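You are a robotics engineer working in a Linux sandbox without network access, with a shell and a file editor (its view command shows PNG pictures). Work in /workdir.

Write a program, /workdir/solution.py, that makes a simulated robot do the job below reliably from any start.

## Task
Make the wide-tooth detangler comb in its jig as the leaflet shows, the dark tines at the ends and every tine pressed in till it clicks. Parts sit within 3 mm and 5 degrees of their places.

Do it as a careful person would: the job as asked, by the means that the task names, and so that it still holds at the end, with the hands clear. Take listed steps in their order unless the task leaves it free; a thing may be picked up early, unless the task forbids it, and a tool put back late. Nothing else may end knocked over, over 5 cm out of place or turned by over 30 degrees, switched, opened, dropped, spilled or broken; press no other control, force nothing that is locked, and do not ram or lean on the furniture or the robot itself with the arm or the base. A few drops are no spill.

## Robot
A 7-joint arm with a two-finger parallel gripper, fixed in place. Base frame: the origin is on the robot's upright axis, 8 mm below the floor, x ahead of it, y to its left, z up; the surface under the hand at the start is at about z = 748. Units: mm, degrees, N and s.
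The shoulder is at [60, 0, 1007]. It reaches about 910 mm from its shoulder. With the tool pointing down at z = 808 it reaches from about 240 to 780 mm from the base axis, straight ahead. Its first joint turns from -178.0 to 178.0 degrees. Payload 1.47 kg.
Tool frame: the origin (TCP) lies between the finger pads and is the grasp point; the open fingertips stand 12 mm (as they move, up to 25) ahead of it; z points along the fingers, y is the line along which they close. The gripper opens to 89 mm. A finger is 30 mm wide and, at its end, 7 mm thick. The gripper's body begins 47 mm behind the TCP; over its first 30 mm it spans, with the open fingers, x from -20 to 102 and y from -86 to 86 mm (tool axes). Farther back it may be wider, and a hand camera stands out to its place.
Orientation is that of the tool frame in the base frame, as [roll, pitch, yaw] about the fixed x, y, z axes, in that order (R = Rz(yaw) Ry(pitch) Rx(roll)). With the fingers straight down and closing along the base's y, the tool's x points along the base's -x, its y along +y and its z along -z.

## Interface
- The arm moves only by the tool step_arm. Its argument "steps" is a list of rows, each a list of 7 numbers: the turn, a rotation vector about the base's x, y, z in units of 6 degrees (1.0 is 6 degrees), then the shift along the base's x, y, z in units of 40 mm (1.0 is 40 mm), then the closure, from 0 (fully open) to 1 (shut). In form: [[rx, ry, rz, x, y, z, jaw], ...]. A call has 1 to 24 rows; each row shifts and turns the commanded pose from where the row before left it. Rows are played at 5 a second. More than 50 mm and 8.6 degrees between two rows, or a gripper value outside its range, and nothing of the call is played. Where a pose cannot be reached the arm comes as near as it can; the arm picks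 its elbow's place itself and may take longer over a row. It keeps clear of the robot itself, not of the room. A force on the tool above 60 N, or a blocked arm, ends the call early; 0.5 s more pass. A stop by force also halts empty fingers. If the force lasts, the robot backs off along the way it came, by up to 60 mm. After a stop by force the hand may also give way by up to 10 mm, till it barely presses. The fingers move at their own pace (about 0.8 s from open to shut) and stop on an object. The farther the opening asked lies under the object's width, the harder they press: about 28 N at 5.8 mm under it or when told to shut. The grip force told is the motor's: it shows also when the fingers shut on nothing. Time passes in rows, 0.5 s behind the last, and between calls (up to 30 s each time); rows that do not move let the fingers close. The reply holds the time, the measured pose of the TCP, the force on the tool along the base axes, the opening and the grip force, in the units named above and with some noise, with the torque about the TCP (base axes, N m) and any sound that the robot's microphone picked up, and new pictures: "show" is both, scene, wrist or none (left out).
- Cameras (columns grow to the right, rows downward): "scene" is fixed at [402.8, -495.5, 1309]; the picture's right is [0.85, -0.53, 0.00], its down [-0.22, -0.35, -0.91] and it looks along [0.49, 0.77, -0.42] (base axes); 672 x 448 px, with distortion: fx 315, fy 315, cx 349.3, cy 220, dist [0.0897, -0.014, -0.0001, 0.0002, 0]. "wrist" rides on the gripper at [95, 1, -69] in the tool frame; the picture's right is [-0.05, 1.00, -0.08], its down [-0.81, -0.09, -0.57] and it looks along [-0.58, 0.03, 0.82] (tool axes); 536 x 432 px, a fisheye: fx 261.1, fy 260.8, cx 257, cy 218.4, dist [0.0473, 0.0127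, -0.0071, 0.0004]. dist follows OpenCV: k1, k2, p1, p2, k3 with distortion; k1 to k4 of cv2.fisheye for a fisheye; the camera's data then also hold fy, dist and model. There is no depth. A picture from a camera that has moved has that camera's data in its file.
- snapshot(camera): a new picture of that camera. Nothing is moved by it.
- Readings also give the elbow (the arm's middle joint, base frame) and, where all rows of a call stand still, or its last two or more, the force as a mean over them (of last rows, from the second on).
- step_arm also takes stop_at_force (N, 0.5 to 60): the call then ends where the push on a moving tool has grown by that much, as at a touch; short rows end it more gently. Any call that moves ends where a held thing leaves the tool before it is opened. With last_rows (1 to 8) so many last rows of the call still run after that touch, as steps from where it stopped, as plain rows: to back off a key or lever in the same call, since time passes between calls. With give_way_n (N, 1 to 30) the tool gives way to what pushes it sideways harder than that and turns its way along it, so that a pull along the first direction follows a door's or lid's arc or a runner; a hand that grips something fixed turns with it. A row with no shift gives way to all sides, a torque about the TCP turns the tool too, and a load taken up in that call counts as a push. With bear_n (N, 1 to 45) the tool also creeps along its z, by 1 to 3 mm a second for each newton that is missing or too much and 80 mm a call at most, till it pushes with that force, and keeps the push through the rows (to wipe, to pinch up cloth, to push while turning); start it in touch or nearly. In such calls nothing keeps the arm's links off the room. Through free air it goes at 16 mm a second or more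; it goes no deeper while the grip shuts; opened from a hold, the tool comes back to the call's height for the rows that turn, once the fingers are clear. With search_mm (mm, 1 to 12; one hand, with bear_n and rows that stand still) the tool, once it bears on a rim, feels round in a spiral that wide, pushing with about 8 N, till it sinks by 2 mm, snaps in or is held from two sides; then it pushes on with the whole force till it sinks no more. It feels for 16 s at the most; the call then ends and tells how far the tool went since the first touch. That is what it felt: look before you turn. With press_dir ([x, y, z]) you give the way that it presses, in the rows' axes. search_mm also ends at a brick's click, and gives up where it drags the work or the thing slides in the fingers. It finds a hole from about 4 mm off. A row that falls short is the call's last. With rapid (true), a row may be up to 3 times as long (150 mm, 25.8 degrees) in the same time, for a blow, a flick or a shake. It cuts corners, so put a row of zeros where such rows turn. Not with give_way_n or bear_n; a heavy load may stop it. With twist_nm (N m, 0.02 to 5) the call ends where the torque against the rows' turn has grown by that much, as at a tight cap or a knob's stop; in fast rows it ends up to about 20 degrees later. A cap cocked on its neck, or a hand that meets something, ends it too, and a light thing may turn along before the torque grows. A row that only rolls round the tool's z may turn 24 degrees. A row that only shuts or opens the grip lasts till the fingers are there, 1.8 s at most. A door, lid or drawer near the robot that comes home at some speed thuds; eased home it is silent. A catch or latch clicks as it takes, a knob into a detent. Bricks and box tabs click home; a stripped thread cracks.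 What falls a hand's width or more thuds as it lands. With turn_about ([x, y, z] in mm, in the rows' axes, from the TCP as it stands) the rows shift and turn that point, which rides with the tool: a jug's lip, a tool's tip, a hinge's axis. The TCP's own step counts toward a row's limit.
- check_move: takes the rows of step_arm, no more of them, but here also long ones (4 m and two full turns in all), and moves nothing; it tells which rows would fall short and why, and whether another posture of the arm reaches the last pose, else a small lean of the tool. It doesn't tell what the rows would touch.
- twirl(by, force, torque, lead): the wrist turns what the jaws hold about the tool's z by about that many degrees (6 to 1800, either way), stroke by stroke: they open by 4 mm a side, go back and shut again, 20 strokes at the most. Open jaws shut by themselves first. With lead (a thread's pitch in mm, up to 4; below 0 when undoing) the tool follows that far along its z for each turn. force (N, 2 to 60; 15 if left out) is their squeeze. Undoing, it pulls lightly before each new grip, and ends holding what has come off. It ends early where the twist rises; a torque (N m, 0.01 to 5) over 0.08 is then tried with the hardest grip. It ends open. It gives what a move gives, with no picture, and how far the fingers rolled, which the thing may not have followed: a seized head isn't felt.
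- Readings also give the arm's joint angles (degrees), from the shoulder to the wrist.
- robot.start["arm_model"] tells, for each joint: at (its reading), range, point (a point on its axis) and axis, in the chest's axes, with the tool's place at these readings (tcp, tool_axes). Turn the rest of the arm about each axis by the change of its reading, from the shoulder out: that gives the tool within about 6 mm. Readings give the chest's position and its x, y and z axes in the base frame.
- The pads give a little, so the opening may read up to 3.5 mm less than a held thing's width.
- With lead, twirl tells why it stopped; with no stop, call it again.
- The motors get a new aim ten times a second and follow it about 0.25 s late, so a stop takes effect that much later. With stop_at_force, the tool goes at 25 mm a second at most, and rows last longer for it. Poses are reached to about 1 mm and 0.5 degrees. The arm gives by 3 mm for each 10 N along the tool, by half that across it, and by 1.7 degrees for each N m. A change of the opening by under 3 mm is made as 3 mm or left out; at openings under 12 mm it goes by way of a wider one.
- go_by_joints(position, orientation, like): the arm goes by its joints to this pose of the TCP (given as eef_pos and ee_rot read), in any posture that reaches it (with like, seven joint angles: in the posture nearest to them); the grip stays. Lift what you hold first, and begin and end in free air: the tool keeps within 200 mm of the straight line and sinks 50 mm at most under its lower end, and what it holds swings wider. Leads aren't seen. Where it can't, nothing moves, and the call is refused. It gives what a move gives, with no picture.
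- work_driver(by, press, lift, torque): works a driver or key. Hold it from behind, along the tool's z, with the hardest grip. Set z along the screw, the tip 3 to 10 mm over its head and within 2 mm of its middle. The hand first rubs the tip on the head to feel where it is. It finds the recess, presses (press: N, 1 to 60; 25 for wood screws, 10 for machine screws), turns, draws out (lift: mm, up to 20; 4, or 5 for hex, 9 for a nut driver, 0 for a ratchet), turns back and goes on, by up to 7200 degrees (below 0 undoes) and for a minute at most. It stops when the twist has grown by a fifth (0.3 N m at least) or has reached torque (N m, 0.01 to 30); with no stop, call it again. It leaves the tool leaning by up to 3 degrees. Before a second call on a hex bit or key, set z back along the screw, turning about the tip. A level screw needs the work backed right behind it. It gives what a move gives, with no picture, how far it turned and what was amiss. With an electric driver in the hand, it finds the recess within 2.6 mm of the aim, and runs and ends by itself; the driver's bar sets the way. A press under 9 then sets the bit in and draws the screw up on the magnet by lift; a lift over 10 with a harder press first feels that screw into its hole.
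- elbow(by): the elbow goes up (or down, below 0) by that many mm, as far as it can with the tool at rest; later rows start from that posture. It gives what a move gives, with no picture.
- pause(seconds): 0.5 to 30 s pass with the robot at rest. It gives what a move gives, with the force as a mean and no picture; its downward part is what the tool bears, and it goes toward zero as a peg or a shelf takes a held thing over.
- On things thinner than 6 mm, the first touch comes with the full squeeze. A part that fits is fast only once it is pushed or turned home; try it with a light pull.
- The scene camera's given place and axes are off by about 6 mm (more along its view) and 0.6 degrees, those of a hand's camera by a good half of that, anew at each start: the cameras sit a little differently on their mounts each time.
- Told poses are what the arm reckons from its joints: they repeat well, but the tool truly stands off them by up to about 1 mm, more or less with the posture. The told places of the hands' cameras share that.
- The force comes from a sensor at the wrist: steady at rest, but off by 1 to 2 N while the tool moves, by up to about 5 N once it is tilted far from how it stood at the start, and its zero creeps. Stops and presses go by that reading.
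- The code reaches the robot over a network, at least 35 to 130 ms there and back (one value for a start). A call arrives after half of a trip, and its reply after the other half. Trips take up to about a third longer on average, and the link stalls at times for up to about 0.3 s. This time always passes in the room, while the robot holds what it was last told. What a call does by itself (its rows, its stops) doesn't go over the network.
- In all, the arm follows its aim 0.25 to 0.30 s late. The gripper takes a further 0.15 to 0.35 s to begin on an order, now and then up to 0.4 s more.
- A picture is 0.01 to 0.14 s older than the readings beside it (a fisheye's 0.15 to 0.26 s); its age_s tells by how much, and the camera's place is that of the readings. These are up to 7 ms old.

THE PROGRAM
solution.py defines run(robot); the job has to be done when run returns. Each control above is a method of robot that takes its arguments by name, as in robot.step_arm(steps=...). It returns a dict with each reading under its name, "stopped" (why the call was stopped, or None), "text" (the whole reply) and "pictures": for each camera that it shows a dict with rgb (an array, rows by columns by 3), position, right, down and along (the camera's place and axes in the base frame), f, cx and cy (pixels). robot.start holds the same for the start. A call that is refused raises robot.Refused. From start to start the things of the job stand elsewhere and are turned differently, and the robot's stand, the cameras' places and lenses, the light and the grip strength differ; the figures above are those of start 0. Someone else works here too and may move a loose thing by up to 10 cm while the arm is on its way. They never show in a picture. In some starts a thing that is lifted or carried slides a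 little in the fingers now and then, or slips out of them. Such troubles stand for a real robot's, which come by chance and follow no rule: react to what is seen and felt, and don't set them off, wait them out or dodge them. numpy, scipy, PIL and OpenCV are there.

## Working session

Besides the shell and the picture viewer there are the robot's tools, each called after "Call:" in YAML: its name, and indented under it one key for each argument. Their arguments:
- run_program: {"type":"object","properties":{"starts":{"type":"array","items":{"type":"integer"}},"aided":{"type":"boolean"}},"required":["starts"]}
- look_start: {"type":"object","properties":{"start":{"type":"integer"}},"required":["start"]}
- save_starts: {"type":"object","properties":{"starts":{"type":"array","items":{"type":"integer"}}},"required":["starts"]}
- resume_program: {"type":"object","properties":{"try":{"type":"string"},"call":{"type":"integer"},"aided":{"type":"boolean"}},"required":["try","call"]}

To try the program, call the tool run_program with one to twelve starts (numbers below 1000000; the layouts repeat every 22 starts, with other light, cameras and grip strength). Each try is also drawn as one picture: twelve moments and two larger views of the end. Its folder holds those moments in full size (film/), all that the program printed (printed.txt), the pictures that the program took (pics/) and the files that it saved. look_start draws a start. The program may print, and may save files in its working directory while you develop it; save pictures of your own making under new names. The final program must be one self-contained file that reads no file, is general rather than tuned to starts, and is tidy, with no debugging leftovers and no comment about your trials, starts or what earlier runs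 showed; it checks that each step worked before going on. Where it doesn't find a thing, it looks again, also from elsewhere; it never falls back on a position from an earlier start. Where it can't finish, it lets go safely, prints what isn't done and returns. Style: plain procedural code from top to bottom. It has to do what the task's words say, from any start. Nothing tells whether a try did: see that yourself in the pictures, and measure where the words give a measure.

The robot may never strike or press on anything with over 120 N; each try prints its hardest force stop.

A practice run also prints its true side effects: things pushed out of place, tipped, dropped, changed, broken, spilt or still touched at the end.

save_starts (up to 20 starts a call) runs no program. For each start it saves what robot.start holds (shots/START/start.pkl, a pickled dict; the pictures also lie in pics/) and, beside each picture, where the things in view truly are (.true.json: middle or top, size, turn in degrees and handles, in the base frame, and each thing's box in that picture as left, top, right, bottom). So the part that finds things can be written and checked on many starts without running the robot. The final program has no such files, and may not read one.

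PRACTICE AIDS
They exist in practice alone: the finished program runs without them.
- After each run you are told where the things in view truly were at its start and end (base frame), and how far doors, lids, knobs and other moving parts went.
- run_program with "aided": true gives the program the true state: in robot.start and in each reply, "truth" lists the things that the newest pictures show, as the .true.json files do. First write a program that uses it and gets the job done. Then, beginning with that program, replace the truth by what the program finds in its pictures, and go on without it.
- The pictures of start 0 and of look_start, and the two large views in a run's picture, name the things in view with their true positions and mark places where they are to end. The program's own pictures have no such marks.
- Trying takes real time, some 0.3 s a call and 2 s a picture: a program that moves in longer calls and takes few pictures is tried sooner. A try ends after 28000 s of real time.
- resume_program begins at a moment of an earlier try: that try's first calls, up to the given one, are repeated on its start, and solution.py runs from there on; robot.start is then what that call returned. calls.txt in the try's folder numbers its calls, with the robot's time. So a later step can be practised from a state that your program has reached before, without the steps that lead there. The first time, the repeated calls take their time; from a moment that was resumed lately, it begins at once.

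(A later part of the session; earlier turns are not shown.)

Call:
run_program:
  starts: [130,131,132,133,134,135,136,137,138,139,140]

```text
start 130: the program ran to its end; ended at 442 s after 340 calls; force stops 0; side effects: none; picture: runs/050_start130/film.png
truly, at the start (base frame, mm): comb spine middle [429.0, 318.0, 741.0], turned -65.0 degrees; end tine middle [715.0, 337.0, 767.0], turned -96.0 degrees; comb tine middle [594.0, 351.0, 765.0], turned -96.0 degrees; comb tine middle [590.0, -51.0, 765.0], turned -96.0 degrees; comb tine middle [674.0, 342.0, 765.0], turned -96.0 degrees; comb tine middle [550.0, -47.0, 765.0], turned -96.0 degrees; comb tine middle [630.0, -56.0, 765.0], turned -96.0 degrees; comb tine middle [670.0, -60.0, 765.0], turned -96.0 degrees; end tine middle [634.0, 346.0, 767.0], turned -96.0 degrees
truly, at the end (base frame, mm): comb spine middle [632.0, 145.0, 749.0], turned -96.0 degrees; end tine middle [630.0, 133.0, 779.0], turned -86.0 degrees; comb tine middle [640.0, 219.0, 778.0], turned -96.0 degrees; comb tine middle [635.0, 176.0, 777.0], turned -137.0 degrees; comb tine middle [632.0, 148.0, 777.0], turned -17.0 degrees; comb tine middle [633.0, 162.0, 777.0], turned -97.0 degrees; comb tine middle [637.0, 190.0, 778.0], turned -137.0 degrees; comb tine middle [638.0, 205.0, 777.0], turned -137.0 degrees; end tine middle [641.0, 234.0, 779.0], turned 174.0 degrees; comb leaflet middle [846.0, 91.0, 855.0], turned -98.0 degrees; jojoba roller bottle middle [534.0, -133.0, 764.0], turned -109.0 degrees; lavender roller bottle middle [655.0, -171.0, 764.0], turned -151.0 degrees
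truly, parts that move: dial turns from 0 (shut) to 355 (open) degrees: 0 at the start, 0 to 0 on the way, 0 at the end
done: the spine is in its jig and all eight tines have clicked in

start 131: the program ran to its end; ended at 495 s after 381 calls; force stops 0; side effects: none; picture: runs/050_start131/film.png
truly, at the start (base frame, mm): comb spine middle [447.0, 61.0, 750.0], turned 45.0 degrees; end tine middle [624.0, -84.0, 777.0], turned -97.0 degrees; comb tine middle [589.0, 323.0, 775.0], turned -97.0 degrees; comb tine middle [630.0, 318.0, 775.0], turned -97.0 degrees; comb tine middle [582.0, -79.0, 775.0], turned -97.0 degrees; comb tine middle [541.0, -74.0, 775.0], turned -97.0 degrees; comb tine middle [672.0, 313.0, 775.0], turned -97.0 degrees; comb tine middle [666.0, -89.0, 775.0], turned -97.0 degrees; end tine middle [714.0, 308.0, 777.0], turned -97.0 degrees; dial middle [46.0, 332.0, 897.0], turned to 0.0 degrees (shut 0.0, open 355.0); kitchen timer middle [46.0, 332.0, 866.0], turned -62.0 degrees; jojoba roller bottle middle [504.0, -124.0, 772.0], turned -106.0 degrees
truly, at the end (base frame, mm): comb spine middle [627.0, 116.0, 758.0], turned -97.0 degrees; end tine middle [638.0, 208.0, 790.0], turned 173.0 degrees; comb tine middle [631.0, 149.0, 788.0], turned -18.0 degrees; comb tine middle [629.0, 134.0, 788.0], turned -19.0 degrees; comb tine middle [634.0, 178.0, 788.0], turned -138.0 degrees; comb tine middle [633.0, 164.0, 788.0], turned -97.0 degrees; comb tine middle [627.0, 119.0, 788.0], turned -7.0 degrees; comb tine middle [636.0, 193.0, 788.0], turned -97.0 degrees; end tine middle [626.0, 104.0, 790.0], turned -97.0 degrees; comb leaflet middle [850.0, 163.0, 863.0], turned -96.0 degrees; jojoba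 roller bottle middle [504.0, -124.0, 772.0], turned -106.0 degrees; lavender roller bottle middle [576.0, -155.0, 772.0], turned -156.0 degrees
truly, parts that move: dial turns from 0 (shut) to 355 (open) degrees: 0 at the start, 0 to 0 on the way, 0 at the end
done: the spine is in its jig and all eight tines have clicked in

start 132: the program ran to its end; ended at 487 s after 377 calls; force stops 0; side effects: none; picture: runs/050_start132/film.png
truly, at the start (base frame, mm): comb spine middle [504.0, 275.0, 759.0], turned 59.0 degrees; end tine middle [621.0, 418.0, 784.0], turned -90.0 degrees; comb tine middle [541.0, 418.0, 782.0], turned -90.0 degrees; comb tine middle [581.0, 418.0, 782.0], turned -90.0 degrees; comb tine middle [661.0, 418.0, 782.0], turned -90.0 degrees; comb tine middle [539.0, 18.0, 782.0], turned -90.0 degrees; comb tine middle [620.0, 18.0, 782.0], turned -90.0 degrees; comb tine middle [580.0, 18.0, 782.0], turned -90.0 degrees; end tine middle [660.0, 18.0, 784.0], turned -90.0 degrees; dial middle [28.0, 354.0, 905.0], turned to 0.0 degrees (shut 0.0, open 355.0); kitchen timer middle [28.0, 354.0, 875.0], turned -53.0 degrees
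truly, at the end (base frame, mm): comb spine middle [600.0, 218.0, 766.0], turned -90.0 degrees; end tine middle [600.0, 206.0, 796.0], turned -91.0 degrees; comb tine middle [600.0, 249.0, 795.0], turned -12.0 degrees; comb tine middle [600.0, 234.0, 794.0], turned -11.0 degrees; comb tine middle [600.0, 220.0, 795.0], turned -1.0 degrees; comb tine middle [600.0, 263.0, 794.0], turned -90.0 degrees; comb tine middle [600.0, 292.0, 794.0], turned -130.0 degrees; comb tine middle [600.0, 277.0, 794.0], turned -135.0 degrees; end tine middle [600.0, 306.0, 796.0], turned -131.0 degrees; comb leaflet middle [837.0, 176.0, 875.0], turned -89.0 degrees; lavender roller bottle middle [655.0, -65.0, 777.0], turned -141.0 degrees; rosemary roller bottle middle [535.0, -107.0, 777.0], turned -147.0 degrees; jojoba roller bottle middle [457.0, -96.0, 777.0], turned -27.0 degrees; rosehip roller bottle middle [601.0, -146.0, 777.0], turned -108.0 degrees
truly, parts that move: dial turns from 0 (shut) to 355 (open) degrees: 0 at the start, 0 to 0 on the way, 0 at the end
done: the spine is in its jig and all eight tines have clicked in

start 133: the program ran to its end; ended at 449 s after 367 calls; force stops 0; side effects: none; picture: runs/050_start133/film.png
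truly, at the start (base frame, mm): comb spine middle [574.0, -6.0, 748.0], turned -164.0 degrees; end tine middle [767.0, 30.0, 776.0], turned -8.0 degrees; comb tine middle [371.0, 85.0, 774.0], turned -8.0 degrees; comb tine middle [773.0, 75.0, 774.0], turned -8.0 degrees; comb tine middle [389.0, 219.0, 774.0], turned -8.0 degrees; comb tine middle [377.0, 130.0, 774.0], turned -8.0 degrees; comb tine middle [779.0, 119.0, 774.0], turned -8.0 degrees; comb tine middle [785.0, 164.0, 774.0], turned -8.0 degrees; end tine middle [383.0, 174.0, 776.0], turned -8.0 degrees; comb leaflet middle [565.0, 350.0, 863.0], turned -14.0 degrees
truly, at the end (base frame, mm): comb spine middle [577.0, 124.0, 756.0], turned -8.0 degrees; end tine middle [479.0, 138.0, 790.0], turned 53.0 degrees; comb tine middle [511.0, 133.0, 788.0], turned 32.0 degrees; comb tine middle [543.0, 129.0, 789.0], turned 93.0 degrees; comb tine middle [495.0, 136.0, 788.0], turned -48.0 degrees; comb tine middle [527.0, 131.0, 788.0], turned 32.0 degrees; comb tine middle [559.0, 127.0, 788.0], turned 111.0 degrees; comb tine middle [575.0, 125.0, 788.0], turned 113.0 degrees; end tine middle [591.0, 122.0, 791.0], turned -18.0 degrees; comb leaflet middle [565.0, 350.0, 863.0], turned -14.0 degrees; lavender roller bottle middle [866.0, 145.0, 768.0], turned -15.0 degrees; jojoba roller bottle middle [858.0, -11.0, 768.0], turned -22.0 degrees; rosemary roller bottle middle [930.0, 39.0, 768.0], turned -29.0 degrees
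truly, parts that move: dial turns from 0 (shut) to 355 (open) degrees: 0 at the start, 0 to 0 on the way, 0 at the end
spine: something was in the fingers' way
done: the spine is in its jig and all eight tines have clicked in

start 134: the program ran to its end; ended at 593 s after 445 calls; force stops 0; side effects: none; picture: runs/050_start134/film.png
truly, at the start (base frame, mm): comb spine middle [550.0, 148.0, 760.0], turned 69.0 degrees; end tine middle [737.0, 366.0, 786.0], turned -95.0 degrees; comb tine middle [611.0, 378.0, 784.0], turned -95.0 degrees; comb tine middle [653.0, 374.0, 784.0], turned -95.0 degrees; comb tine middle [695.0, 370.0, 784.0], turned -95.0 degrees; comb tine middle [574.0, -21.0, 784.0], turned -95.0 degrees; comb tine middle [659.0, -28.0, 784.0], turned -95.0 degrees; comb tine middle [701.0, -32.0, 784.0], turned -95.0 degrees; end tine middle [617.0, -25.0, 786.0], turned -95.0 degrees; jojoba roller bottle middle [509.0, -163.0, 779.0], turned -95.0 degrees; rosemary roller bottle middle [562.0, -162.0, 779.0], turned -127.0 degrees; lavender roller bottle middle [618.0, -207.0, 779.0], turned -54.0 degrees; green roller ball middle [512.0, -299.0, 765.0], turned -95.0 degrees; yellow roller ball middle [508.0, -344.0, 765.0], turned -95.0 degrees; rosehip roller bottle middle [712.0, -180.0, 779.0], turned -67.0 degrees
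truly, at the end (base frame, mm): comb spine middle [655.0, 172.0, 768.0], turned -95.0 degrees; end tine middle [654.0, 160.0, 800.0], turned -84.0 degrees; comb tine middle [658.0, 205.0, 798.0], turned -54.0 degrees; comb tine middle [657.0, 190.0, 798.0], turned -18.0 degrees; comb tine middle [656.0, 175.0, 798.0], turned -68.0 degrees; comb tine middle [663.0, 250.0, 798.0], turned -95.0 degrees; comb tine middle [660.0, 220.0, 798.0], turned -131.0 degrees; comb tine middle [661.0, 235.0, 799.0], turned -136.0 degrees; end tine middle [664.0, 265.0, 801.0], turned 161.0 degrees; comb leaflet middle [894.0, 118.0, 877.0], turned -101.0 degrees; rosemary roller bottle middle [562.0, -162.0, 779.0], turned -127.0 degrees; rosehip roller bottle middle [712.0, -180.0, 779.0], turned -67.0 degrees; jojoba roller bottle middle [509.0, -163.0, 779.0], turned -95.0 degrees
spine: something was in the fingers' way
tine 1: it slid in the fingers
tine 5: the part slipped out of the fingers
done: the spine is in its jig and all eight tines have clicked in

start 135: the program ran to its end; ended at 516 s after 444 calls; force stops 0; side effects: none; picture: runs/050_start135/film.png
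truly, at the start (base frame, mm): comb spine middle [281.0, -524.0, 757.0], turned 8.0 degrees; end tine middle [498.0, -562.0, 783.0], turned -174.0 degrees; comb tine middle [490.0, -481.0, 781.0], turned -174.0 degrees; comb tine middle [494.0, -522.0, 781.0], turned -174.0 degrees; comb tine middle [96.0, -563.0, 781.0], turned -174.0 degrees; comb tine middle [92.0, -522.0, 781.0], turned -174.0 degrees; comb tine middle [100.0, -603.0, 781.0], turned -174.0 degrees; comb tine middle [105.0, -643.0, 781.0], turned -174.0 degrees; end tine middle [502.0, -602.0, 783.0], turned -174.0 degrees; jojoba roller bottle middle [-84.0, -483.0, 777.0], turned -123.0 degrees; lavender roller bottle middle [54.0, -594.0, 777.0], turned -158.0 degrees; rosemary roller bottle middle [-33.0, -576.0, 777.0], turned 132.0 degrees
truly, at the end (base frame, mm): comb spine middle [297.0, -562.0, 765.0], turned -174.0 degrees; end tine middle [386.0, -553.0, 795.0], turned -86.0 degrees; comb tine middle [357.0, -556.0, 794.0], turned -176.0 degrees; comb tine middle [371.0, -554.0, 794.0], turned 142.0 degrees; comb tine middle [314.0, -560.0, 793.0], turned -114.0 degrees; comb tine middle [328.0, -559.0, 794.0], turned -132.0 degrees; comb tine middle [300.0, -562.0, 793.0], turned -174.0 degrees; comb tine middle [343.0, -557.0, 793.0], turned 145.0 degrees; end tine middle [286.0, -563.0, 795.0], turned -161.0 degrees; comb leaflet middle [409.0, -783.0, 877.0], turned 177.0 degrees; lavender roller bottle middle [54.0, -594.0, 777.0], turned -158.0 degrees; rosemary roller bottle middle [-33.0, -576.0, 777.0], turned 132.0 degrees
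done: the spine is in its jig and all eight tines have clicked in

start 136: the program ran to its end; ended at 486 s after 386 calls; force stops 0; side effects: none; picture: runs/050_start136/film.png
truly, at the start (base frame, mm): comb spine middle [773.0, -104.0, 757.0], turned 124.0 degrees; end tine middle [397.0, -400.0, 782.0], turned -138.0 degrees; comb tine middle [695.0, -132.0, 780.0], turned -138.0 degrees; comb tine middle [748.0, -191.0, 780.0], turned -138.0 degrees; comb tine middle [775.0, -221.0, 780.0], turned -138.0 degrees; comb tine middle [424.0, -429.0, 780.0], turned -138.0 degrees; comb tine middle [451.0, -459.0, 780.0], turned -138.0 degrees; comb tine middle [478.0, -489.0, 780.0], turned -138.0 degrees; end tine middle [721.0, -162.0, 782.0], turned -138.0 degrees; jojoba roller bottle middle [354.0, -465.0, 778.0], turned -157.0 degrees; lavender roller bottle middle [391.0, -564.0, 778.0], turned -130.0 degrees; rosehip roller bottle middle [290.0, -566.0, 778.0], turned -162.0 degrees; comb leaflet middle [712.0, -544.0, 883.0], turned -135.0 degrees; rosemary roller bottle middle [224.0, -541.0, 778.0], turned -162.0 degrees
truly, at the end (base frame, mm): comb spine middle [586.0, -310.0, 765.0], turned -138.0 degrees; end tine middle [652.0, -251.0, 795.0], turned -98.0 degrees; comb tine middle [609.0, -289.0, 793.0], turned -58.0 degrees; comb tine middle [599.0, -299.0, 793.0], turned -49.0 degrees; comb tine middle [588.0, -308.0, 793.0], turned -127.0 degrees; comb tine middle [620.0, -280.0, 793.0], turned -138.0 degrees; comb tine middle [631.0, -270.0, 793.0], turned -179.0 degrees; comb tine middle [641.0, -260.0, 793.0], turned -178.0 degrees; end tine middle [578.0, -318.0, 795.0], turned -137.0 degrees; comb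 leaflet middle [712.0, -544.0, 883.0], turned -135.0 degrees; jojoba roller bottle middle [354.0, -465.0, 778.0], turned -157.0 degrees; lavender roller bottle middle [391.0, -564.0, 778.0], turned -130.0 degrees
done: the spine is in its jig and all eight tines have clicked in

start 137: the program ran to its end; ended at 574 s after 435 calls; force stops 0; side effects: none; picture: runs/050_start137/film.png
truly, at the start (base frame, mm): comb spine middle [548.0, 119.0, 747.0], turned -85.0 degrees; end tine middle [677.0, 304.0, 774.0], turned -101.0 degrees; comb tine middle [718.0, 296.0, 772.0], turned -101.0 degrees; comb tine middle [680.0, -104.0, 772.0], turned -101.0 degrees; comb tine middle [759.0, 288.0, 772.0], turned -101.0 degrees; comb tine middle [558.0, -80.0, 772.0], turned -101.0 degrees; comb tine middle [599.0, -88.0, 772.0], turned -101.0 degrees; comb tine middle [639.0, -96.0, 772.0], turned -101.0 degrees; end tine middle [637.0, 312.0, 774.0], turned -101.0 degrees; jojoba roller bottle middle [485.0, -165.0, 770.0], turned -44.0 degrees; rosemary roller bottle middle [516.0, -299.0, 770.0], turned -123.0 degrees; green roller ball middle [467.0, -343.0, 754.0], turned -101.0 degrees; lavender roller bottle middle [630.0, -199.0, 770.0], turned -86.0 degrees; yellow roller ball middle [457.0, -391.0, 754.0], turned -101.0 degrees; rosehip roller bottle middle [640.0, -255.0, 770.0], turned -86.0 degrees
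truly, at the end (base frame, mm): comb spine middle [658.0, 104.0, 755.0], turned -101.0 degrees; end tine middle [655.0, 91.0, 787.0], turned -102.0 degrees; comb tine middle [661.0, 121.0, 785.0], turned -21.0 degrees; comb tine middle [673.0, 179.0, 785.0], turned -142.0 degrees; comb tine middle [658.0, 106.0, 785.0], turned -88.0 degrees; comb tine middle [664.0, 135.0, 786.0], turned -101.0 degrees; comb tine middle [667.0, 150.0, 785.0], turned -169.0 degrees; comb tine middle [670.0, 164.0, 785.0], turned -144.0 degrees; end tine middle [676.0, 193.0, 787.0], turned -23.0 degrees; comb leaflet middle [851.0, -58.0, 862.0], turned -93.0 degrees; lavender roller bottle middle [630.0, -199.0, 770.0], turned -86.0 degrees; jojoba roller bottle middle [485.0, -165.0, 770.0], turned -44.0 degrees; rosehip roller bottle middle [640.0, -255.0, 770.0], turned -86.0 degrees
tine 4: the part slipped out of the fingers
tine 6: it slid in the fingers
done: the spine is in its jig and all eight tines have clicked in

start 138: the program ran to its end; ended at 733 s after 622 calls; force stops 2, the hardest at 60 N; side effects: none; picture: runs/050_start138/film.png
truly, at the start (base frame, mm): comb spine middle [448.0, 184.0, 745.0], turned 133.0 degrees; end tine middle [642.0, 475.0, 772.0], turned -88.0 degrees; comb tine middle [517.0, 471.0, 770.0], turned -88.0 degrees; comb tine middle [559.0, 472.0, 770.0], turned -88.0 degrees; comb tine middle [600.0, 473.0, 770.0], turned -88.0 degrees; comb tine middle [530.0, 71.0, 770.0], turned -88.0 degrees; comb tine middle [614.0, 74.0, 770.0], turned -88.0 degrees; comb tine middle [656.0, 75.0, 770.0], turned -88.0 degrees; end tine middle [572.0, 72.0, 772.0], turned -88.0 degrees; jojoba roller bottle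 middle [458.0, -68.0, 767.0], turned -101.0 degrees; lavender roller bottle middle [619.0, -17.0, 767.0], turned -66.0 degrees; rosemary roller bottle middle [534.0, -169.0, 767.0], turned -68.0 degrees; green roller ball middle [502.0, -210.0, 752.0], turned -88.0 degrees; rosehip roller bottle middle [676.0, -131.0, 767.0], turned -37.0 degrees; yellow roller ball middle [504.0, -257.0, 752.0], turned -88.0 degrees
truly, at the end (base frame, mm): comb spine middle [586.0, 272.0, 753.0], turned -88.0 degrees; end tine middle [586.0, 260.0, 785.0], turned -74.0 degrees; comb tine middle [585.0, 305.0, 783.0], turned -12.0 degrees; comb tine middle [585.0, 290.0, 783.0], turned -12.0 degrees; comb tine middle [585.0, 275.0, 783.0], turned -13.0 degrees; comb tine middle [583.0, 350.0, 783.0], turned -87.0 degrees; comb tine middle [584.0, 335.0, 783.0], turned -45.0 degrees; comb tine middle [584.0, 320.0, 783.0], turned -85.0 degrees; end tine middle [583.0, 365.0, 785.0], turned -179.0 degrees; comb leaflet middle [844.0, 267.0, 876.0], turned -88.0 degrees; lavender roller bottle middle [619.0, -17.0, 767.0], turned -66.0 degrees; jojoba roller bottle middle [458.0, -68.0, 767.0], turned -101.0 degrees
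done: the spine is in its jig and all eight tines have clicked in

start 139: the program ran to its end; ended at 494 s after 385 calls; force stops 0; side effects: none; picture: runs/050_start139/film.png
truly, at the start (base frame, mm): comb spine middle [676.0, 196.0, 743.0], turned -91.0 degrees; end tine middle [552.0, 27.0, 768.0], turned -86.0 degrees; comb tine middle [526.0, 426.0, 766.0], turned -86.0 degrees; comb tine middle [566.0, 428.0, 766.0], turned -86.0 degrees; comb tine middle [646.0, 434.0, 766.0], turned -86.0 degrees; comb tine middle [606.0, 431.0, 766.0], turned -86.0 degrees; comb tine middle [592.0, 29.0, 766.0], turned -86.0 degrees; comb tine middle [672.0, 34.0, 766.0], turned -86.0 degrees; end tine middle [632.0, 32.0, 768.0], turned -86.0 degrees; jojoba roller bottle middle [484.0, -58.0, 765.0], turned -53.0 degrees; lavender roller bottle middle [607.0, -81.0, 765.0], turned -82.0 degrees
truly, at the end (base frame, mm): comb spine middle [598.0, 230.0, 751.0], turned -86.0 degrees; end tine middle [593.0, 318.0, 781.0], turned -45.0 degrees; comb tine middle [595.0, 275.0, 779.0], turned -9.0 degrees; comb tine middle [597.0, 261.0, 779.0], turned -10.0 degrees; comb tine middle [598.0, 232.0, 779.0], turned -74.0 degrees; comb tine middle [597.0, 247.0, 779.0], turned -8.0 degrees; comb tine middle [595.0, 289.0, 779.0], turned -46.0 degrees; comb tine middle [594.0, 304.0, 779.0], turned -128.0 degrees; end tine middle [599.0, 218.0, 781.0], turned -86.0 degrees; comb leaflet middle [825.0, 258.0, 863.0], turned -82.0 degrees; lavender roller bottle middle [607.0, -81.0, 765.0], turned -82.0 degrees; jojoba roller bottle middle [484.0, -58.0, 765.0], turned -53.0 degrees
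done: the spine is in its jig and all eight tines have clicked in

start 140: the program ran to its end; ended at 481 s after 372 calls; force stops 0; side effects: none; picture: runs/050_start140/film.png
truly, at the start (base frame, mm): comb spine middle [40.0, -465.0, 751.0], turned -67.0 degrees; end tine middle [532.0, -473.0, 777.0], turned -166.0 degrees; comb tine middle [522.0, -434.0, 775.0], turned -166.0 degrees; comb tine middle [542.0, -512.0, 775.0], turned -166.0 degrees; comb tine middle [552.0, -552.0, 775.0], turned -166.0 degrees; comb tine middle [135.0, -533.0, 775.0], turned -166.0 degrees; comb tine middle [155.0, -612.0, 775.0], turned -166.0 degrees; comb tine middle [165.0, -651.0, 775.0], turned -166.0 degrees; end tine middle [145.0, -572.0, 777.0], turned -166.0 degrees; jojoba roller bottle middle [4.0, -565.0, 775.0], turned -125.0 degrees; lavender roller bottle middle [47.0, -660.0, 775.0], turned 135.0 degrees; rosemary roller bottle middle [-91.0, -608.0, 775.0], turned -131.0 degrees; comb leaflet middle [314.0, -787.0, 867.0], turned -171.0 degrees; green roller ball middle [-142.0, -563.0, 759.0], turned -166.0 degrees; rosehip roller bottle middle [-31.0, -720.0, 775.0], turned 149.0 degrees
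truly, at the end (base frame, mm): comb spine middle [344.0, -542.0, 759.0], turned -166.0 degrees; end tine middle [430.0, -520.0, 789.0], turned -76.0 degrees; comb tine middle [416.0, -523.0, 787.0], turned -166.0 degrees; comb tine middle [360.0, -538.0, 787.0], turned -77.0 degrees; comb tine middle [346.0, -541.0, 787.0], turned -153.0 degrees; comb tine middle [374.0, -534.0, 787.0], turned -125.0 degrees; comb tine middle [388.0, -531.0, 787.0], turned 154.0 degrees; comb tine middle [402.0, -527.0, 787.0], turned 151.0 degrees; end tine middle [332.0, -545.0, 789.0], turned -166.0 degrees; comb leaflet middle [314.0, -787.0, 867.0], turned -171.0 degrees; lavender roller bottle middle [47.0, -660.0, 775.0], turned 135.0 degrees; jojoba roller bottle middle [4.0, -565.0, 775.0], turned -125.0 degrees
done: the spine is in its jig and all eight tines have clicked in
```

Call:
run_program:
  starts: [141,142,143,144,145,146,147,148,149,150,151]

```text
start 141: the program ran to its end; ended at 750 s after 589 calls; force stops 0; side effects: none; picture: runs/051_start141/film.png
truly, at the start (base frame, mm): comb spine middle [469.0, -153.0, 761.0], turned -56.0 degrees; end tine middle [835.0, -152.0, 787.0], turned -135.0 degrees; comb tine middle [748.0, -64.0, 785.0], turned -135.0 degrees; comb tine middle [777.0, -94.0, 785.0], turned -135.0 degrees; comb tine middle [806.0, -123.0, 785.0], turned -135.0 degrees; comb tine middle [464.0, -346.0, 785.0], turned -135.0 degrees; comb tine middle [493.0, -375.0, 785.0], turned -135.0 degrees; comb tine middle [551.0, -434.0, 785.0], turned -135.0 degrees; end tine middle [522.0, -405.0, 787.0], turned -135.0 degrees; jojoba roller bottle middle [359.0, -348.0, 784.0], turned -167.0 degrees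; rosemary roller bottle middle [400.0, -463.0, 784.0], turned 177.0 degrees; dial middle [345.0, 261.0, 908.0], turned to 0.0 degrees (shut 0.0, open 355.0); kitchen timer middle [345.0, 261.0, 877.0], turned -111.0 degrees; lavender roller bottle middle [473.0, -520.0, 784.0], turned -114.0 degrees
truly, at the end (base frame, mm): comb spine middle [649.0, -249.0, 769.0], turned -135.0 degrees; end tine middle [641.0, -257.0, 800.0], turned -60.0 degrees; comb tine middle [672.0, -227.0, 798.0], turned -60.0 degrees; comb tine middle [661.0, -237.0, 798.0], turned -59.0 degrees; comb tine middle [650.0, -247.0, 798.0], turned -93.0 degrees; comb tine middle [693.0, -206.0, 798.0], turned -94.0 degrees; comb tine middle [682.0, -216.0, 798.0], turned -136.0 degrees; comb tine middle [703.0, -196.0, 798.0], turned -136.0 degrees; end tine middle [714.0, -185.0, 800.0], turned 135.0 degrees; comb leaflet middle [809.0, -411.0, 890.0], turned -133.0 degrees; jojoba roller bottle middle [359.0, -348.0, 784.0], turned -167.0 degrees; lavender roller bottle middle [473.0, -520.0, 784.0], turned -114.0 degrees; rosemary roller bottle middle [400.0, -463.0, 784.0], turned 177.0 degrees
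truly, parts that move: dial turns from 0 (shut) to 355 (open) degrees: 0 at the start, 0 to 0 on the way, 0 at the end
tine 7: the part slipped out of the fingers
done: the spine is in its jig and all eight tines have clicked in

start 142: the program ran to its end; ended at 451 s after 345 calls; force stops 0; side effects: none; picture: runs/051_start142/film.png
truly, at the start (base frame, mm): comb spine middle [592.0, 177.0, 760.0], turned 101.0 degrees; end tine middle [633.0, -127.0, 787.0], turned -105.0 degrees; comb tine middle [651.0, 282.0, 785.0], turned -105.0 degrees; comb tine middle [693.0, 271.0, 785.0], turned -105.0 degrees; comb tine middle [777.0, 248.0, 785.0], turned -105.0 degrees; comb tine middle [549.0, -105.0, 785.0], turned -105.0 degrees; comb tine middle [591.0, -116.0, 785.0], turned -105.0 degrees; comb tine middle [735.0, 260.0, 785.0], turned -105.0 degrees; end tine middle [675.0, -138.0, 787.0], turned -105.0 degrees; stirring rod middle [168.0, 421.0, 941.0], turned -50.0 degrees; utensil pot middle [154.0, 438.0, 898.0], turned -50.0 degrees; dial middle [77.0, 337.0, 906.0], turned to 0.0 degrees (shut 0.0, open 355.0)
truly, at the end (base frame, mm): comb spine middle [662.0, 71.0, 768.0], turned -105.0 degrees; end tine middle [659.0, 59.0, 801.0], turned -105.0 degrees; comb tine middle [671.0, 104.0, 799.0], turned -105.0 degrees; comb tine middle [675.0, 119.0, 799.0], turned -26.0 degrees; comb tine middle [663.0, 74.0, 799.0], turned -93.0 degrees; comb tine middle [683.0, 149.0, 799.0], turned -61.0 degrees; comb tine middle [679.0, 134.0, 799.0], turned -64.0 degrees; comb tine middle [667.0, 89.0, 799.0], turned -75.0 degrees; end tine middle [687.0, 164.0, 801.0], turned -146.0 degrees; comb leaflet middle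 [924.0, 56.0, 889.0], turned -101.0 degrees; jojoba roller bottle middle [464.0, -191.0, 779.0], turned -118.0 degrees; lavender roller bottle middle [557.0, -244.0, 779.0], turned -104.0 degrees
truly, parts that move: dial turns from 0 (shut) to 355 (open) degrees: 0 at the start, 0 to 0 on the way, 0 at the end
done: the spine is in its jig and all eight tines have clicked in

start 143: the program ran to its end; ended at 448 s after 360 calls; force stops 0; side effects: none; picture: runs/051_start143/film.png
truly, at the start (base frame, mm): comb spine middle [711.0, 181.0, 751.0], turned 84.0 degrees; end tine middle [637.0, 399.0, 779.0], turned -91.0 degrees; comb tine middle [547.0, 401.0, 777.0], turned -91.0 degrees; comb tine middle [592.0, 400.0, 777.0], turned -91.0 degrees; comb tine middle [682.0, 398.0, 777.0], turned -91.0 degrees; comb tine middle [538.0, 1.0, 777.0], turned -91.0 degrees; comb tine middle [628.0, -1.0, 777.0], turned -91.0 degrees; comb tine middle [583.0, 0.0, 777.0], turned -91.0 degrees; end tine middle [673.0, -2.0, 779.0], turned -91.0 degrees; lavender roller bottle middle [609.0, -56.0, 770.0], turned -136.0 degrees; jojoba roller bottle middle [557.0, -164.0, 770.0], turned -72.0 degrees; rosemary roller bottle middle [492.0, -212.0, 770.0], turned -65.0 degrees; rosehip roller bottle middle [622.0, -208.0, 770.0], turned -63.0 degrees; green roller ball middle [499.0, -281.0, 756.0], turned -91.0 degrees; yellow roller ball middle [498.0, -325.0, 756.0], turned -91.0 degrees
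truly, at the end (base frame, mm): comb spine middle [609.0, 199.0, 760.0], turned -91.0 degrees; end tine middle [609.0, 186.0, 793.0], turned -102.0 degrees; comb tine middle [610.0, 218.0, 791.0], turned -91.0 degrees; comb tine middle [610.0, 234.0, 791.0], turned -91.0 degrees; comb tine middle [610.0, 202.0, 791.0], turned -2.0 degrees; comb tine middle [611.0, 282.0, 791.0], turned -51.0 degrees; comb tine middle [611.0, 250.0, 791.0], turned -90.0 degrees; comb tine middle [611.0, 266.0, 791.0], turned -42.0 degrees; end tine middle [612.0, 298.0, 793.0], turned -132.0 degrees; comb leaflet middle [873.0, 175.0, 864.0], turned -90.0 degrees; lavender roller bottle middle [609.0, -56.0, 770.0], turned -136.0 degrees
truly, parts that move: dial turns from 0 (shut) to 355 (open) degrees: 0 at the start, 0 to 0 on the way, 0 at the end
done: the spine is in its jig and all eight tines have clicked in

start 144: the program ran to its end; ended at 693 s after 563 calls; force stops 0; side effects: none; picture: runs/051_start144/film.png
truly, at the start (base frame, mm): comb spine middle [284.0, 197.0, 753.0], turned 67.0 degrees; end tine middle [338.0, 169.0, 779.0], turned -3.0 degrees; comb tine middle [330.0, 44.0, 777.0], turned -3.0 degrees; comb tine middle [333.0, 86.0, 777.0], turned -3.0 degrees; comb tine middle [335.0, 127.0, 777.0], turned -3.0 degrees; comb tine middle [730.0, 20.0, 777.0], turned -3.0 degrees; comb tine middle [735.0, 104.0, 777.0], turned -3.0 degrees; comb tine middle [737.0, 146.0, 777.0], turned -3.0 degrees; end tine middle [732.0, 62.0, 779.0], turned -3.0 degrees; comb leaflet middle [606.0, 332.0, 865.0], turned 6.0 degrees; jojoba roller bottle middle [788.0, -31.0, 774.0], turned 60.0 degrees; lavender roller bottle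 middle [832.0, 25.0, 774.0], turned -64.0 degrees
truly, at the end (base frame, mm): comb spine middle [534.0, 95.0, 761.0], turned -3.0 degrees; end tine middle [441.0, 101.0, 792.0], turned -48.0 degrees; comb tine middle [486.0, 98.0, 791.0], turned 132.0 degrees; comb tine middle [471.0, 99.0, 791.0], turned -49.0 degrees; comb tine middle [456.0, 100.0, 791.0], turned -49.0 degrees; comb tine middle [531.0, 95.0, 791.0], turned 42.0 degrees; comb tine middle [516.0, 96.0, 791.0], turned -50.0 degrees; comb tine middle [501.0, 97.0, 791.0], turned -47.0 degrees; end tine middle [545.0, 94.0, 793.0], turned -14.0 degrees; comb leaflet middle [606.0, 332.0, 865.0], turned 6.0 degrees; jojoba roller bottle middle [788.0, -31.0, 774.0], turned 60.0 degrees; lavender roller bottle middle [832.0, 25.0, 774.0], turned -64.0 degrees; rosemary roller bottle middle [878.0, 52.0, 774.0], turned 16.0 degrees; rosehip roller bottle middle [897.0, 116.0, 774.0], turned 51.0 degrees
tine 4: the part slipped out of the fingers
tine 4: the part slipped out of the fingers
done: the spine is in its jig and all eight tines have clicked in

start 145: the program ran to its end; ended at 784 s after 649 calls; force stops 0; side effects: none; picture: runs/051_start145/film.png
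truly, at the start (base frame, mm): comb spine middle [483.0, 74.0, 748.0], turned -9.0 degrees; end tine middle [753.0, 232.0, 773.0], turned -104.0 degrees; comb tine middle [634.0, 261.0, 771.0], turned -104.0 degrees; comb tine middle [674.0, 252.0, 771.0], turned -104.0 degrees; comb tine middle [540.0, -128.0, 771.0], turned -104.0 degrees; comb tine middle [713.0, 242.0, 771.0], turned -104.0 degrees; comb tine middle [619.0, -147.0, 771.0], turned -104.0 degrees; comb tine middle [580.0, -137.0, 771.0], turned -104.0 degrees; end tine middle [659.0, -156.0, 773.0], turned -104.0 degrees; jojoba roller bottle middle [455.0, -226.0, 768.0], turned -103.0 degrees; lavender roller bottle middle [601.0, -215.0, 768.0], turned -76.0 degrees; rosemary roller bottle middle [470.0, -359.0, 768.0], turned -53.0 degrees; green roller ball middle [436.0, -393.0, 753.0], turned -104.0 degrees; rosehip roller bottle middle [634.0, -283.0, 768.0], turned -82.0 degrees; yellow roller ball middle [425.0, -437.0, 753.0], turned -104.0 degrees
truly, at the end (base frame, mm): comb spine middle [646.0, 52.0, 755.0], turned -104.0 degrees; end tine middle [643.0, 41.0, 786.0], turned -90.0 degrees; comb tine middle [653.0, 83.0, 784.0], turned -27.0 degrees; comb tine middle [650.0, 68.0, 784.0], turned -56.0 degrees; comb tine middle [657.0, 97.0, 784.0], turned -103.0 degrees; comb tine middle [647.0, 54.0, 784.0], turned -15.0 degrees; comb tine middle [664.0, 125.0, 784.0], turned -147.0 degrees; comb tine middle [660.0, 111.0, 784.0], turned -147.0 degrees; end tine middle [667.0, 139.0, 786.0], turned -147.0 degrees; comb leaflet middle [922.0, 18.0, 865.0], turned -104.0 degrees; lavender roller bottle middle [601.0, -215.0, 768.0], turned -76.0 degrees; rosehip roller bottle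 middle [634.0, -283.0, 768.0], turned -82.0 degrees; jojoba roller bottle middle [455.0, -226.0, 768.0], turned -103.0 degrees
tine 6: it slid in the fingers
done: the spine is in its jig and all eight tines have clicked in

start 146: the program ran to its end; ended at 490 s after 359 calls; force stops 0; side effects: none; picture: runs/051_start146/film.png
truly, at the start (base frame, mm): comb spine middle [448.0, 251.0, 747.0], turned -54.0 degrees; end tine middle [627.0, 393.0, 773.0], turned -91.0 degrees; comb tine middle [544.0, 394.0, 771.0], turned -91.0 degrees; comb tine middle [585.0, 394.0, 771.0], turned -91.0 degrees; comb tine middle [668.0, 393.0, 771.0], turned -91.0 degrees; comb tine middle [581.0, -6.0, 771.0], turned -91.0 degrees; comb tine middle [623.0, -7.0, 771.0], turned -91.0 degrees; comb tine middle [664.0, -7.0, 771.0], turned -91.0 degrees; end tine middle [540.0, -6.0, 773.0], turned -91.0 degrees; jojoba roller bottle middle [498.0, -61.0, 766.0], turned -110.0 degrees
truly, at the end (base frame, mm): comb spine middle [604.0, 193.0, 755.0], turned -91.0 degrees; end tine middle [603.0, 182.0, 786.0], turned -76.0 degrees; comb tine middle [604.0, 225.0, 784.0], turned -11.0 degrees; comb tine middle [604.0, 210.0, 785.0], turned -11.0 degrees; comb tine middle [604.0, 195.0, 785.0], turned 10.0 degrees; comb tine middle [604.0, 240.0, 785.0], turned -91.0 degrees; comb tine middle [604.0, 254.0, 785.0], turned -132.0 degrees; comb tine middle [604.0, 269.0, 785.0], turned -131.0 degrees; end tine middle [605.0, 284.0, 787.0], turned -51.0 degrees; comb leaflet middle [850.0, 267.0, 872.0], turned -84.0 degrees; jojoba roller bottle middle [498.0, -61.0, 766.0], turned -110.0 degrees; lavender roller bottle middle [574.0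, -138.0, 766.0], turned -73.0 degrees
done: the spine is in its jig and all eight tines have clicked in

start 147: the program ran to its end; ended at 831 s after 602 calls; force stops 0; side effects: none; picture: runs/051_start147/film.png
truly, at the start (base frame, mm): comb spine middle [361.0, -65.0, 759.0], turned -37.0 degrees; end tine middle [656.0, -37.0, 784.0], turned -94.0 degrees; comb tine middle [577.0, -31.0, 782.0], turned -94.0 degrees; comb tine middle [607.0, 368.0, 782.0], turned -94.0 degrees; comb tine middle [687.0, 362.0, 782.0], turned -94.0 degrees; comb tine middle [567.0, 371.0, 782.0], turned -94.0 degrees; comb tine middle [647.0, 365.0, 782.0], turned -94.0 degrees; comb tine middle [616.0, -34.0, 782.0], turned -94.0 degrees; end tine middle [537.0, -28.0, 784.0], turned -94.0 degrees; dial middle [42.0, 338.0, 906.0], turned to 0.0 degrees (shut 0.0, open 355.0); kitchen timer middle [42.0, 338.0, 875.0], turned -129.0 degrees; lavender roller bottle middle [564.0, -128.0, 781.0], turned -112.0 degrees; jojoba roller bottle middle [491.0, -169.0, 781.0], turned -108.0 degrees
truly, at the end (base frame, mm): comb spine middle [611.0, 167.0, 766.0], turned -94.0 degrees; end tine middle [618.0, 255.0, 797.0], turned -140.0 degrees; comb tine middle [616.0, 226.0, 796.0], turned 159.0 degrees; comb tine middle [614.0, 198.0, 795.0], turned -47.0 degrees; comb tine middle [611.0, 169.0, 795.0], turned -96.0 degrees; comb tine middle [615.0, 212.0, 795.0], turned -16.0 degrees; comb tine middle [613.0, 183.0, 796.0], turned -47.0 degrees; comb tine middle [617.0, 240.0, 796.0], turned -143.0 degrees; end tine middle [610.0, 155.0, 798.0], turned -105.0 degrees; comb leaflet middle [840.0, 237.0, 886.0], turned -104.0 degrees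; lavender roller bottle middle [564.0, -128.0, 781.0], turned -112.0 degrees; jojoba roller bottle middle [491.0, -169.0, 781.0], turned -108.0 degrees; rosehip roller bottle middle [670.0, -202.0, 781.0], turned -105.0 degrees
truly, parts that move: dial turns from 0 (shut) to 355 (open) degrees: 0 at the start, 0 to 0 on the way, 0 at the end
tine 3: the part slipped out of the fingers
tine 5: the part slipped out of the fingers
tine 6: the part slipped out of the fingers
done: the spine is in its jig and all eight tines have clicked in

start 148: the program ran to its end; ended at 476 s after 348 calls; force stops 0; side effects: none; picture: runs/051_start148/film.png
truly, at the start (base frame, mm): comb spine middle [397.0, 140.0, 743.0], turned 159.0 degrees; end tine middle [549.0, -39.0, 768.0], turned -95.0 degrees; comb tine middle [586.0, 359.0, 766.0], turned -95.0 degrees; comb tine middle [625.0, 356.0, 766.0], turned -95.0 degrees; comb tine middle [587.0, -43.0, 766.0], turned -95.0 degrees; comb tine middle [664.0, 352.0, 766.0], turned -95.0 degrees; comb tine middle [626.0, -46.0, 766.0], turned -95.0 degrees; comb tine middle [665.0, -50.0, 766.0], turned -95.0 degrees; end tine middle [702.0, 348.0, 768.0], turned -95.0 degrees; jojoba roller bottle middle [544.0, -147.0, 767.0], turned -116.0 degrees; lavender roller bottle middle [624.0, -129.0, 767.0], turned -64.0 degrees; comb leaflet middle [806.0, 0.0, 856.0], turned -93.0 degrees
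truly, at the end (base frame, mm): comb spine middle [625.0, 154.0, 751.0], turned -95.0 degrees; end tine middle [633.0, 240.0, 781.0], turned -46.0 degrees; comb tine middle [628.0, 185.0, 778.0], turned -18.0 degrees; comb tine middle [627.0, 171.0, 778.0], turned -16.0 degrees; comb tine middle [632.0, 226.0, 778.0], turned -46.0 degrees; comb tine middle [625.0, 157.0, 779.0], turned -16.0 degrees; comb tine middle [631.0, 212.0, 779.0], turned -46.0 degrees; comb tine middle [629.0, 198.0, 779.0], turned -97.0 degrees; end tine middle [624.0, 144.0, 780.0], turned -85.0 degrees; comb leaflet middle [806.0, 0.0, 856.0], turned -93.0 degrees; lavender roller bottle middle [624.0, -129.0, 767.0], turned -64.0 degrees; jojoba roller bottle middle [544.0, -147.0, 767.0], turned -116.0 degrees
done: the spine is in its jig and all eight tines have clicked in

start 149: the program ran to its end; ended at 1099 s after 666 calls; force stops 0; side effects: none; picture: runs/051_start149/film.png
truly, at the start (base frame, mm): comb spine middle [383.0, 202.0, 756.0], turned 121.0 degrees; end tine middle [641.0, 439.0, 782.0], turned -89.0 degrees; comb tine middle [518.0, 436.0, 780.0], turned -89.0 degrees; comb tine middle [568.0, 37.0, 780.0], turned -89.0 degrees; comb tine middle [600.0, 438.0, 780.0], turned -89.0 degrees; comb tine middle [527.0, 36.0, 780.0], turned -89.0 degrees; comb tine middle [609.0, 38.0, 780.0], turned -89.0 degrees; comb tine middle [650.0, 39.0, 780.0], turned -89.0 degrees; end tine middle [559.0, 437.0, 782.0], turned -89.0 degrees; dial middle [2.0, 379.0, 903.0], turned to 0.0 degrees (shut 0.0, open 355.0); kitchen timer middle [2.0, 379.0, 872.0], turned -71.0 degrees; stirring rod middle [-81.0, 388.0, 930.0], turned -38.0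 degrees; utensil pot middle [-97.0, 400.0, 891.0], turned -38.0 degrees
truly, at the end (base frame, mm): comb spine middle [584.0, 238.0, 764.0], turned -89.0 degrees; end tine middle [582.0, 328.0, 795.0], turned 2.0 degrees; comb tine middle [582.0, 299.0, 793.0], turned -89.0 degrees; comb tine middle [583.0, 255.0, 793.0], turned -49.0 degrees; comb tine middle [582.0, 313.0, 793.0], turned -89.0 degrees; comb tine middle [583.0, 269.0, 793.0], turned -47.0 degrees; comb tine middle [584.0, 240.0, 793.0], turned -89.0 degrees; comb tine middle [583.0, 284.0, 793.0], turned -137.0 degrees; end tine middle [506.0, 292.0, 750.0], turned -130.0 degrees; dial middle [2.0, 379.0, 903.0], turned to 0.0 degrees (shut 0.0, open 355.0); kitchen timer middle [2.0, 379.0, 872.0], turned -71.0 degrees; stirring rod middle [-81.0, 388.0, 930.0], turned -38.0 degrees
truly, parts that move: dial turns from 0 (shut) to 355 (open) degrees: 0 at the start, 0 to 0 on the way, 0 at the end
tine 1: the part slipped out of the fingers
tine 4: the part slipped out of the fingers
not done: no dark tine was found; the spine is in the jig, and 1 of 8 tines remain to be fitted

start 150: the program ran to its end; ended at 624 s after 515 calls; force stops 0; side effects: none; picture: runs/051_start150/film.png
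truly, at the start (base frame, mm): comb spine middle [427.0, 70.0, 753.0], turned 138.0 degrees; end tine middle [620.0, 364.0, 778.0], turned -96.0 degrees; comb tine middle [581.0, 369.0, 776.0], turned -96.0 degrees; comb tine middle [659.0, 360.0, 776.0], turned -96.0 degrees; comb tine middle [576.0, -33.0, 776.0], turned -96.0 degrees; comb tine middle [537.0, -29.0, 776.0], turned -96.0 degrees; comb tine middle [615.0, -38.0, 776.0], turned -96.0 degrees; comb tine middle [654.0, -42.0, 776.0], turned -96.0 degrees; end tine middle [698.0, 355.0, 778.0], turned -96.0 degrees; jojoba roller bottle middle [465.0, -147.0, 776.0], turned -133.0 degrees; lavender roller bottle middle [580.0, -110.0, 776.0], turned -137.0 degrees; rosehip roller bottle middle [566.0, -192.0, 776.0], turned -95.0 degrees; rosemary roller bottle middle [520.0, -226.0, 776.0], turned -120.0 degrees
truly, at the end (base frame, mm): comb spine middle [617.0, 163.0, 760.0], turned -96.0 degrees; end tine middle [627.0, 249.0, 790.0], turned -13.0 degrees; comb tine middle [625.0, 235.0, 788.0], turned -96.0 degrees; comb tine middle [618.0, 166.0, 788.0], turned -20.0 degrees; comb tine middle [621.0, 194.0, 788.0], turned -143.0 degrees; comb tine middle [619.0, 180.0, 788.0], turned -97.0 degrees; comb tine middle [622.0, 208.0, 788.0], turned -145.0 degrees; comb tine middle [624.0, 221.0, 788.0], turned -143.0 degrees; end tine middle [615.0, 151.0, 790.0], turned -96.0 degrees; comb leaflet middle [838.0, 246.0, 868.0], turned -88.0 degrees; lavender roller bottle middle [580.0, -110.0, 776.0], turned -137.0 degrees; jojoba roller bottle middle [465.0, -147.0, 776.0], turned -133.0 degrees; rosehip roller bottle middle [566.0, -192.0, 776.0], turned -95.0 degrees
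done: the spine is in its jig and all eight tines have clicked in

start 151: the program ran to its end; ended at 639 s after 518 calls; force stops 0; side effects: none; picture: runs/051_start151/film.png
truly, at the start (base frame, mm): comb spine middle [481.0, 276.0, 743.0], turned 60.0 degrees; end tine middle [665.0, 68.0, 770.0], turned -89.0 degrees; comb tine middle [580.0, 66.0, 768.0], turned -89.0 degrees; comb tine middle [570.0, 466.0, 768.0], turned -89.0 degrees; comb tine middle [656.0, 468.0, 768.0], turned -89.0 degrees; comb tine middle [613.0, 467.0, 768.0], turned -89.0 degrees; comb tine middle [537.0, 65.0, 768.0], turned -89.0 degrees; comb tine middle [622.0, 67.0, 768.0], turned -89.0 degrees; end tine middle [527.0, 465.0, 770.0], turned -89.0 degrees
truly, at the end (base frame, mm): comb spine middle [596.0, 266.0, 751.0], turned -89.0 degrees; end tine middle [594.0, 361.0, 783.0], turned -130.0 degrees; comb tine middle [594.0, 330.0, 781.0], turned -133.0 degrees; comb tine middle [595.0, 299.0, 781.0], turned -166.0 degrees; comb tine middle [596.0, 269.0, 781.0], turned -76.0 degrees; comb tine middle [596.0, 284.0, 781.0], turned -12.0 degrees; comb tine middle [595.0, 315.0, 781.0], turned -89.0 degrees; comb tine middle [594.0, 345.0, 781.0], turned 168.0 degrees; end tine middle [596.0, 253.0, 783.0], turned -89.0 degrees; comb leaflet middle [816.0, 361.0, 858.0], turned -98.0 degrees; jojoba roller bottle middle [545.0, -39.0, 761.0], turned -100.0 degrees; lavender roller bottle middle [596.0, -72.0, 761.0], turned -88.0 degrees; rosehip roller bottle middle [673.0, -93.0, 761.0], turned -85.0 degrees
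tine 2: the part slipped out of the fingers
done: the spine is in its jig and all eight tines have clicked in
```

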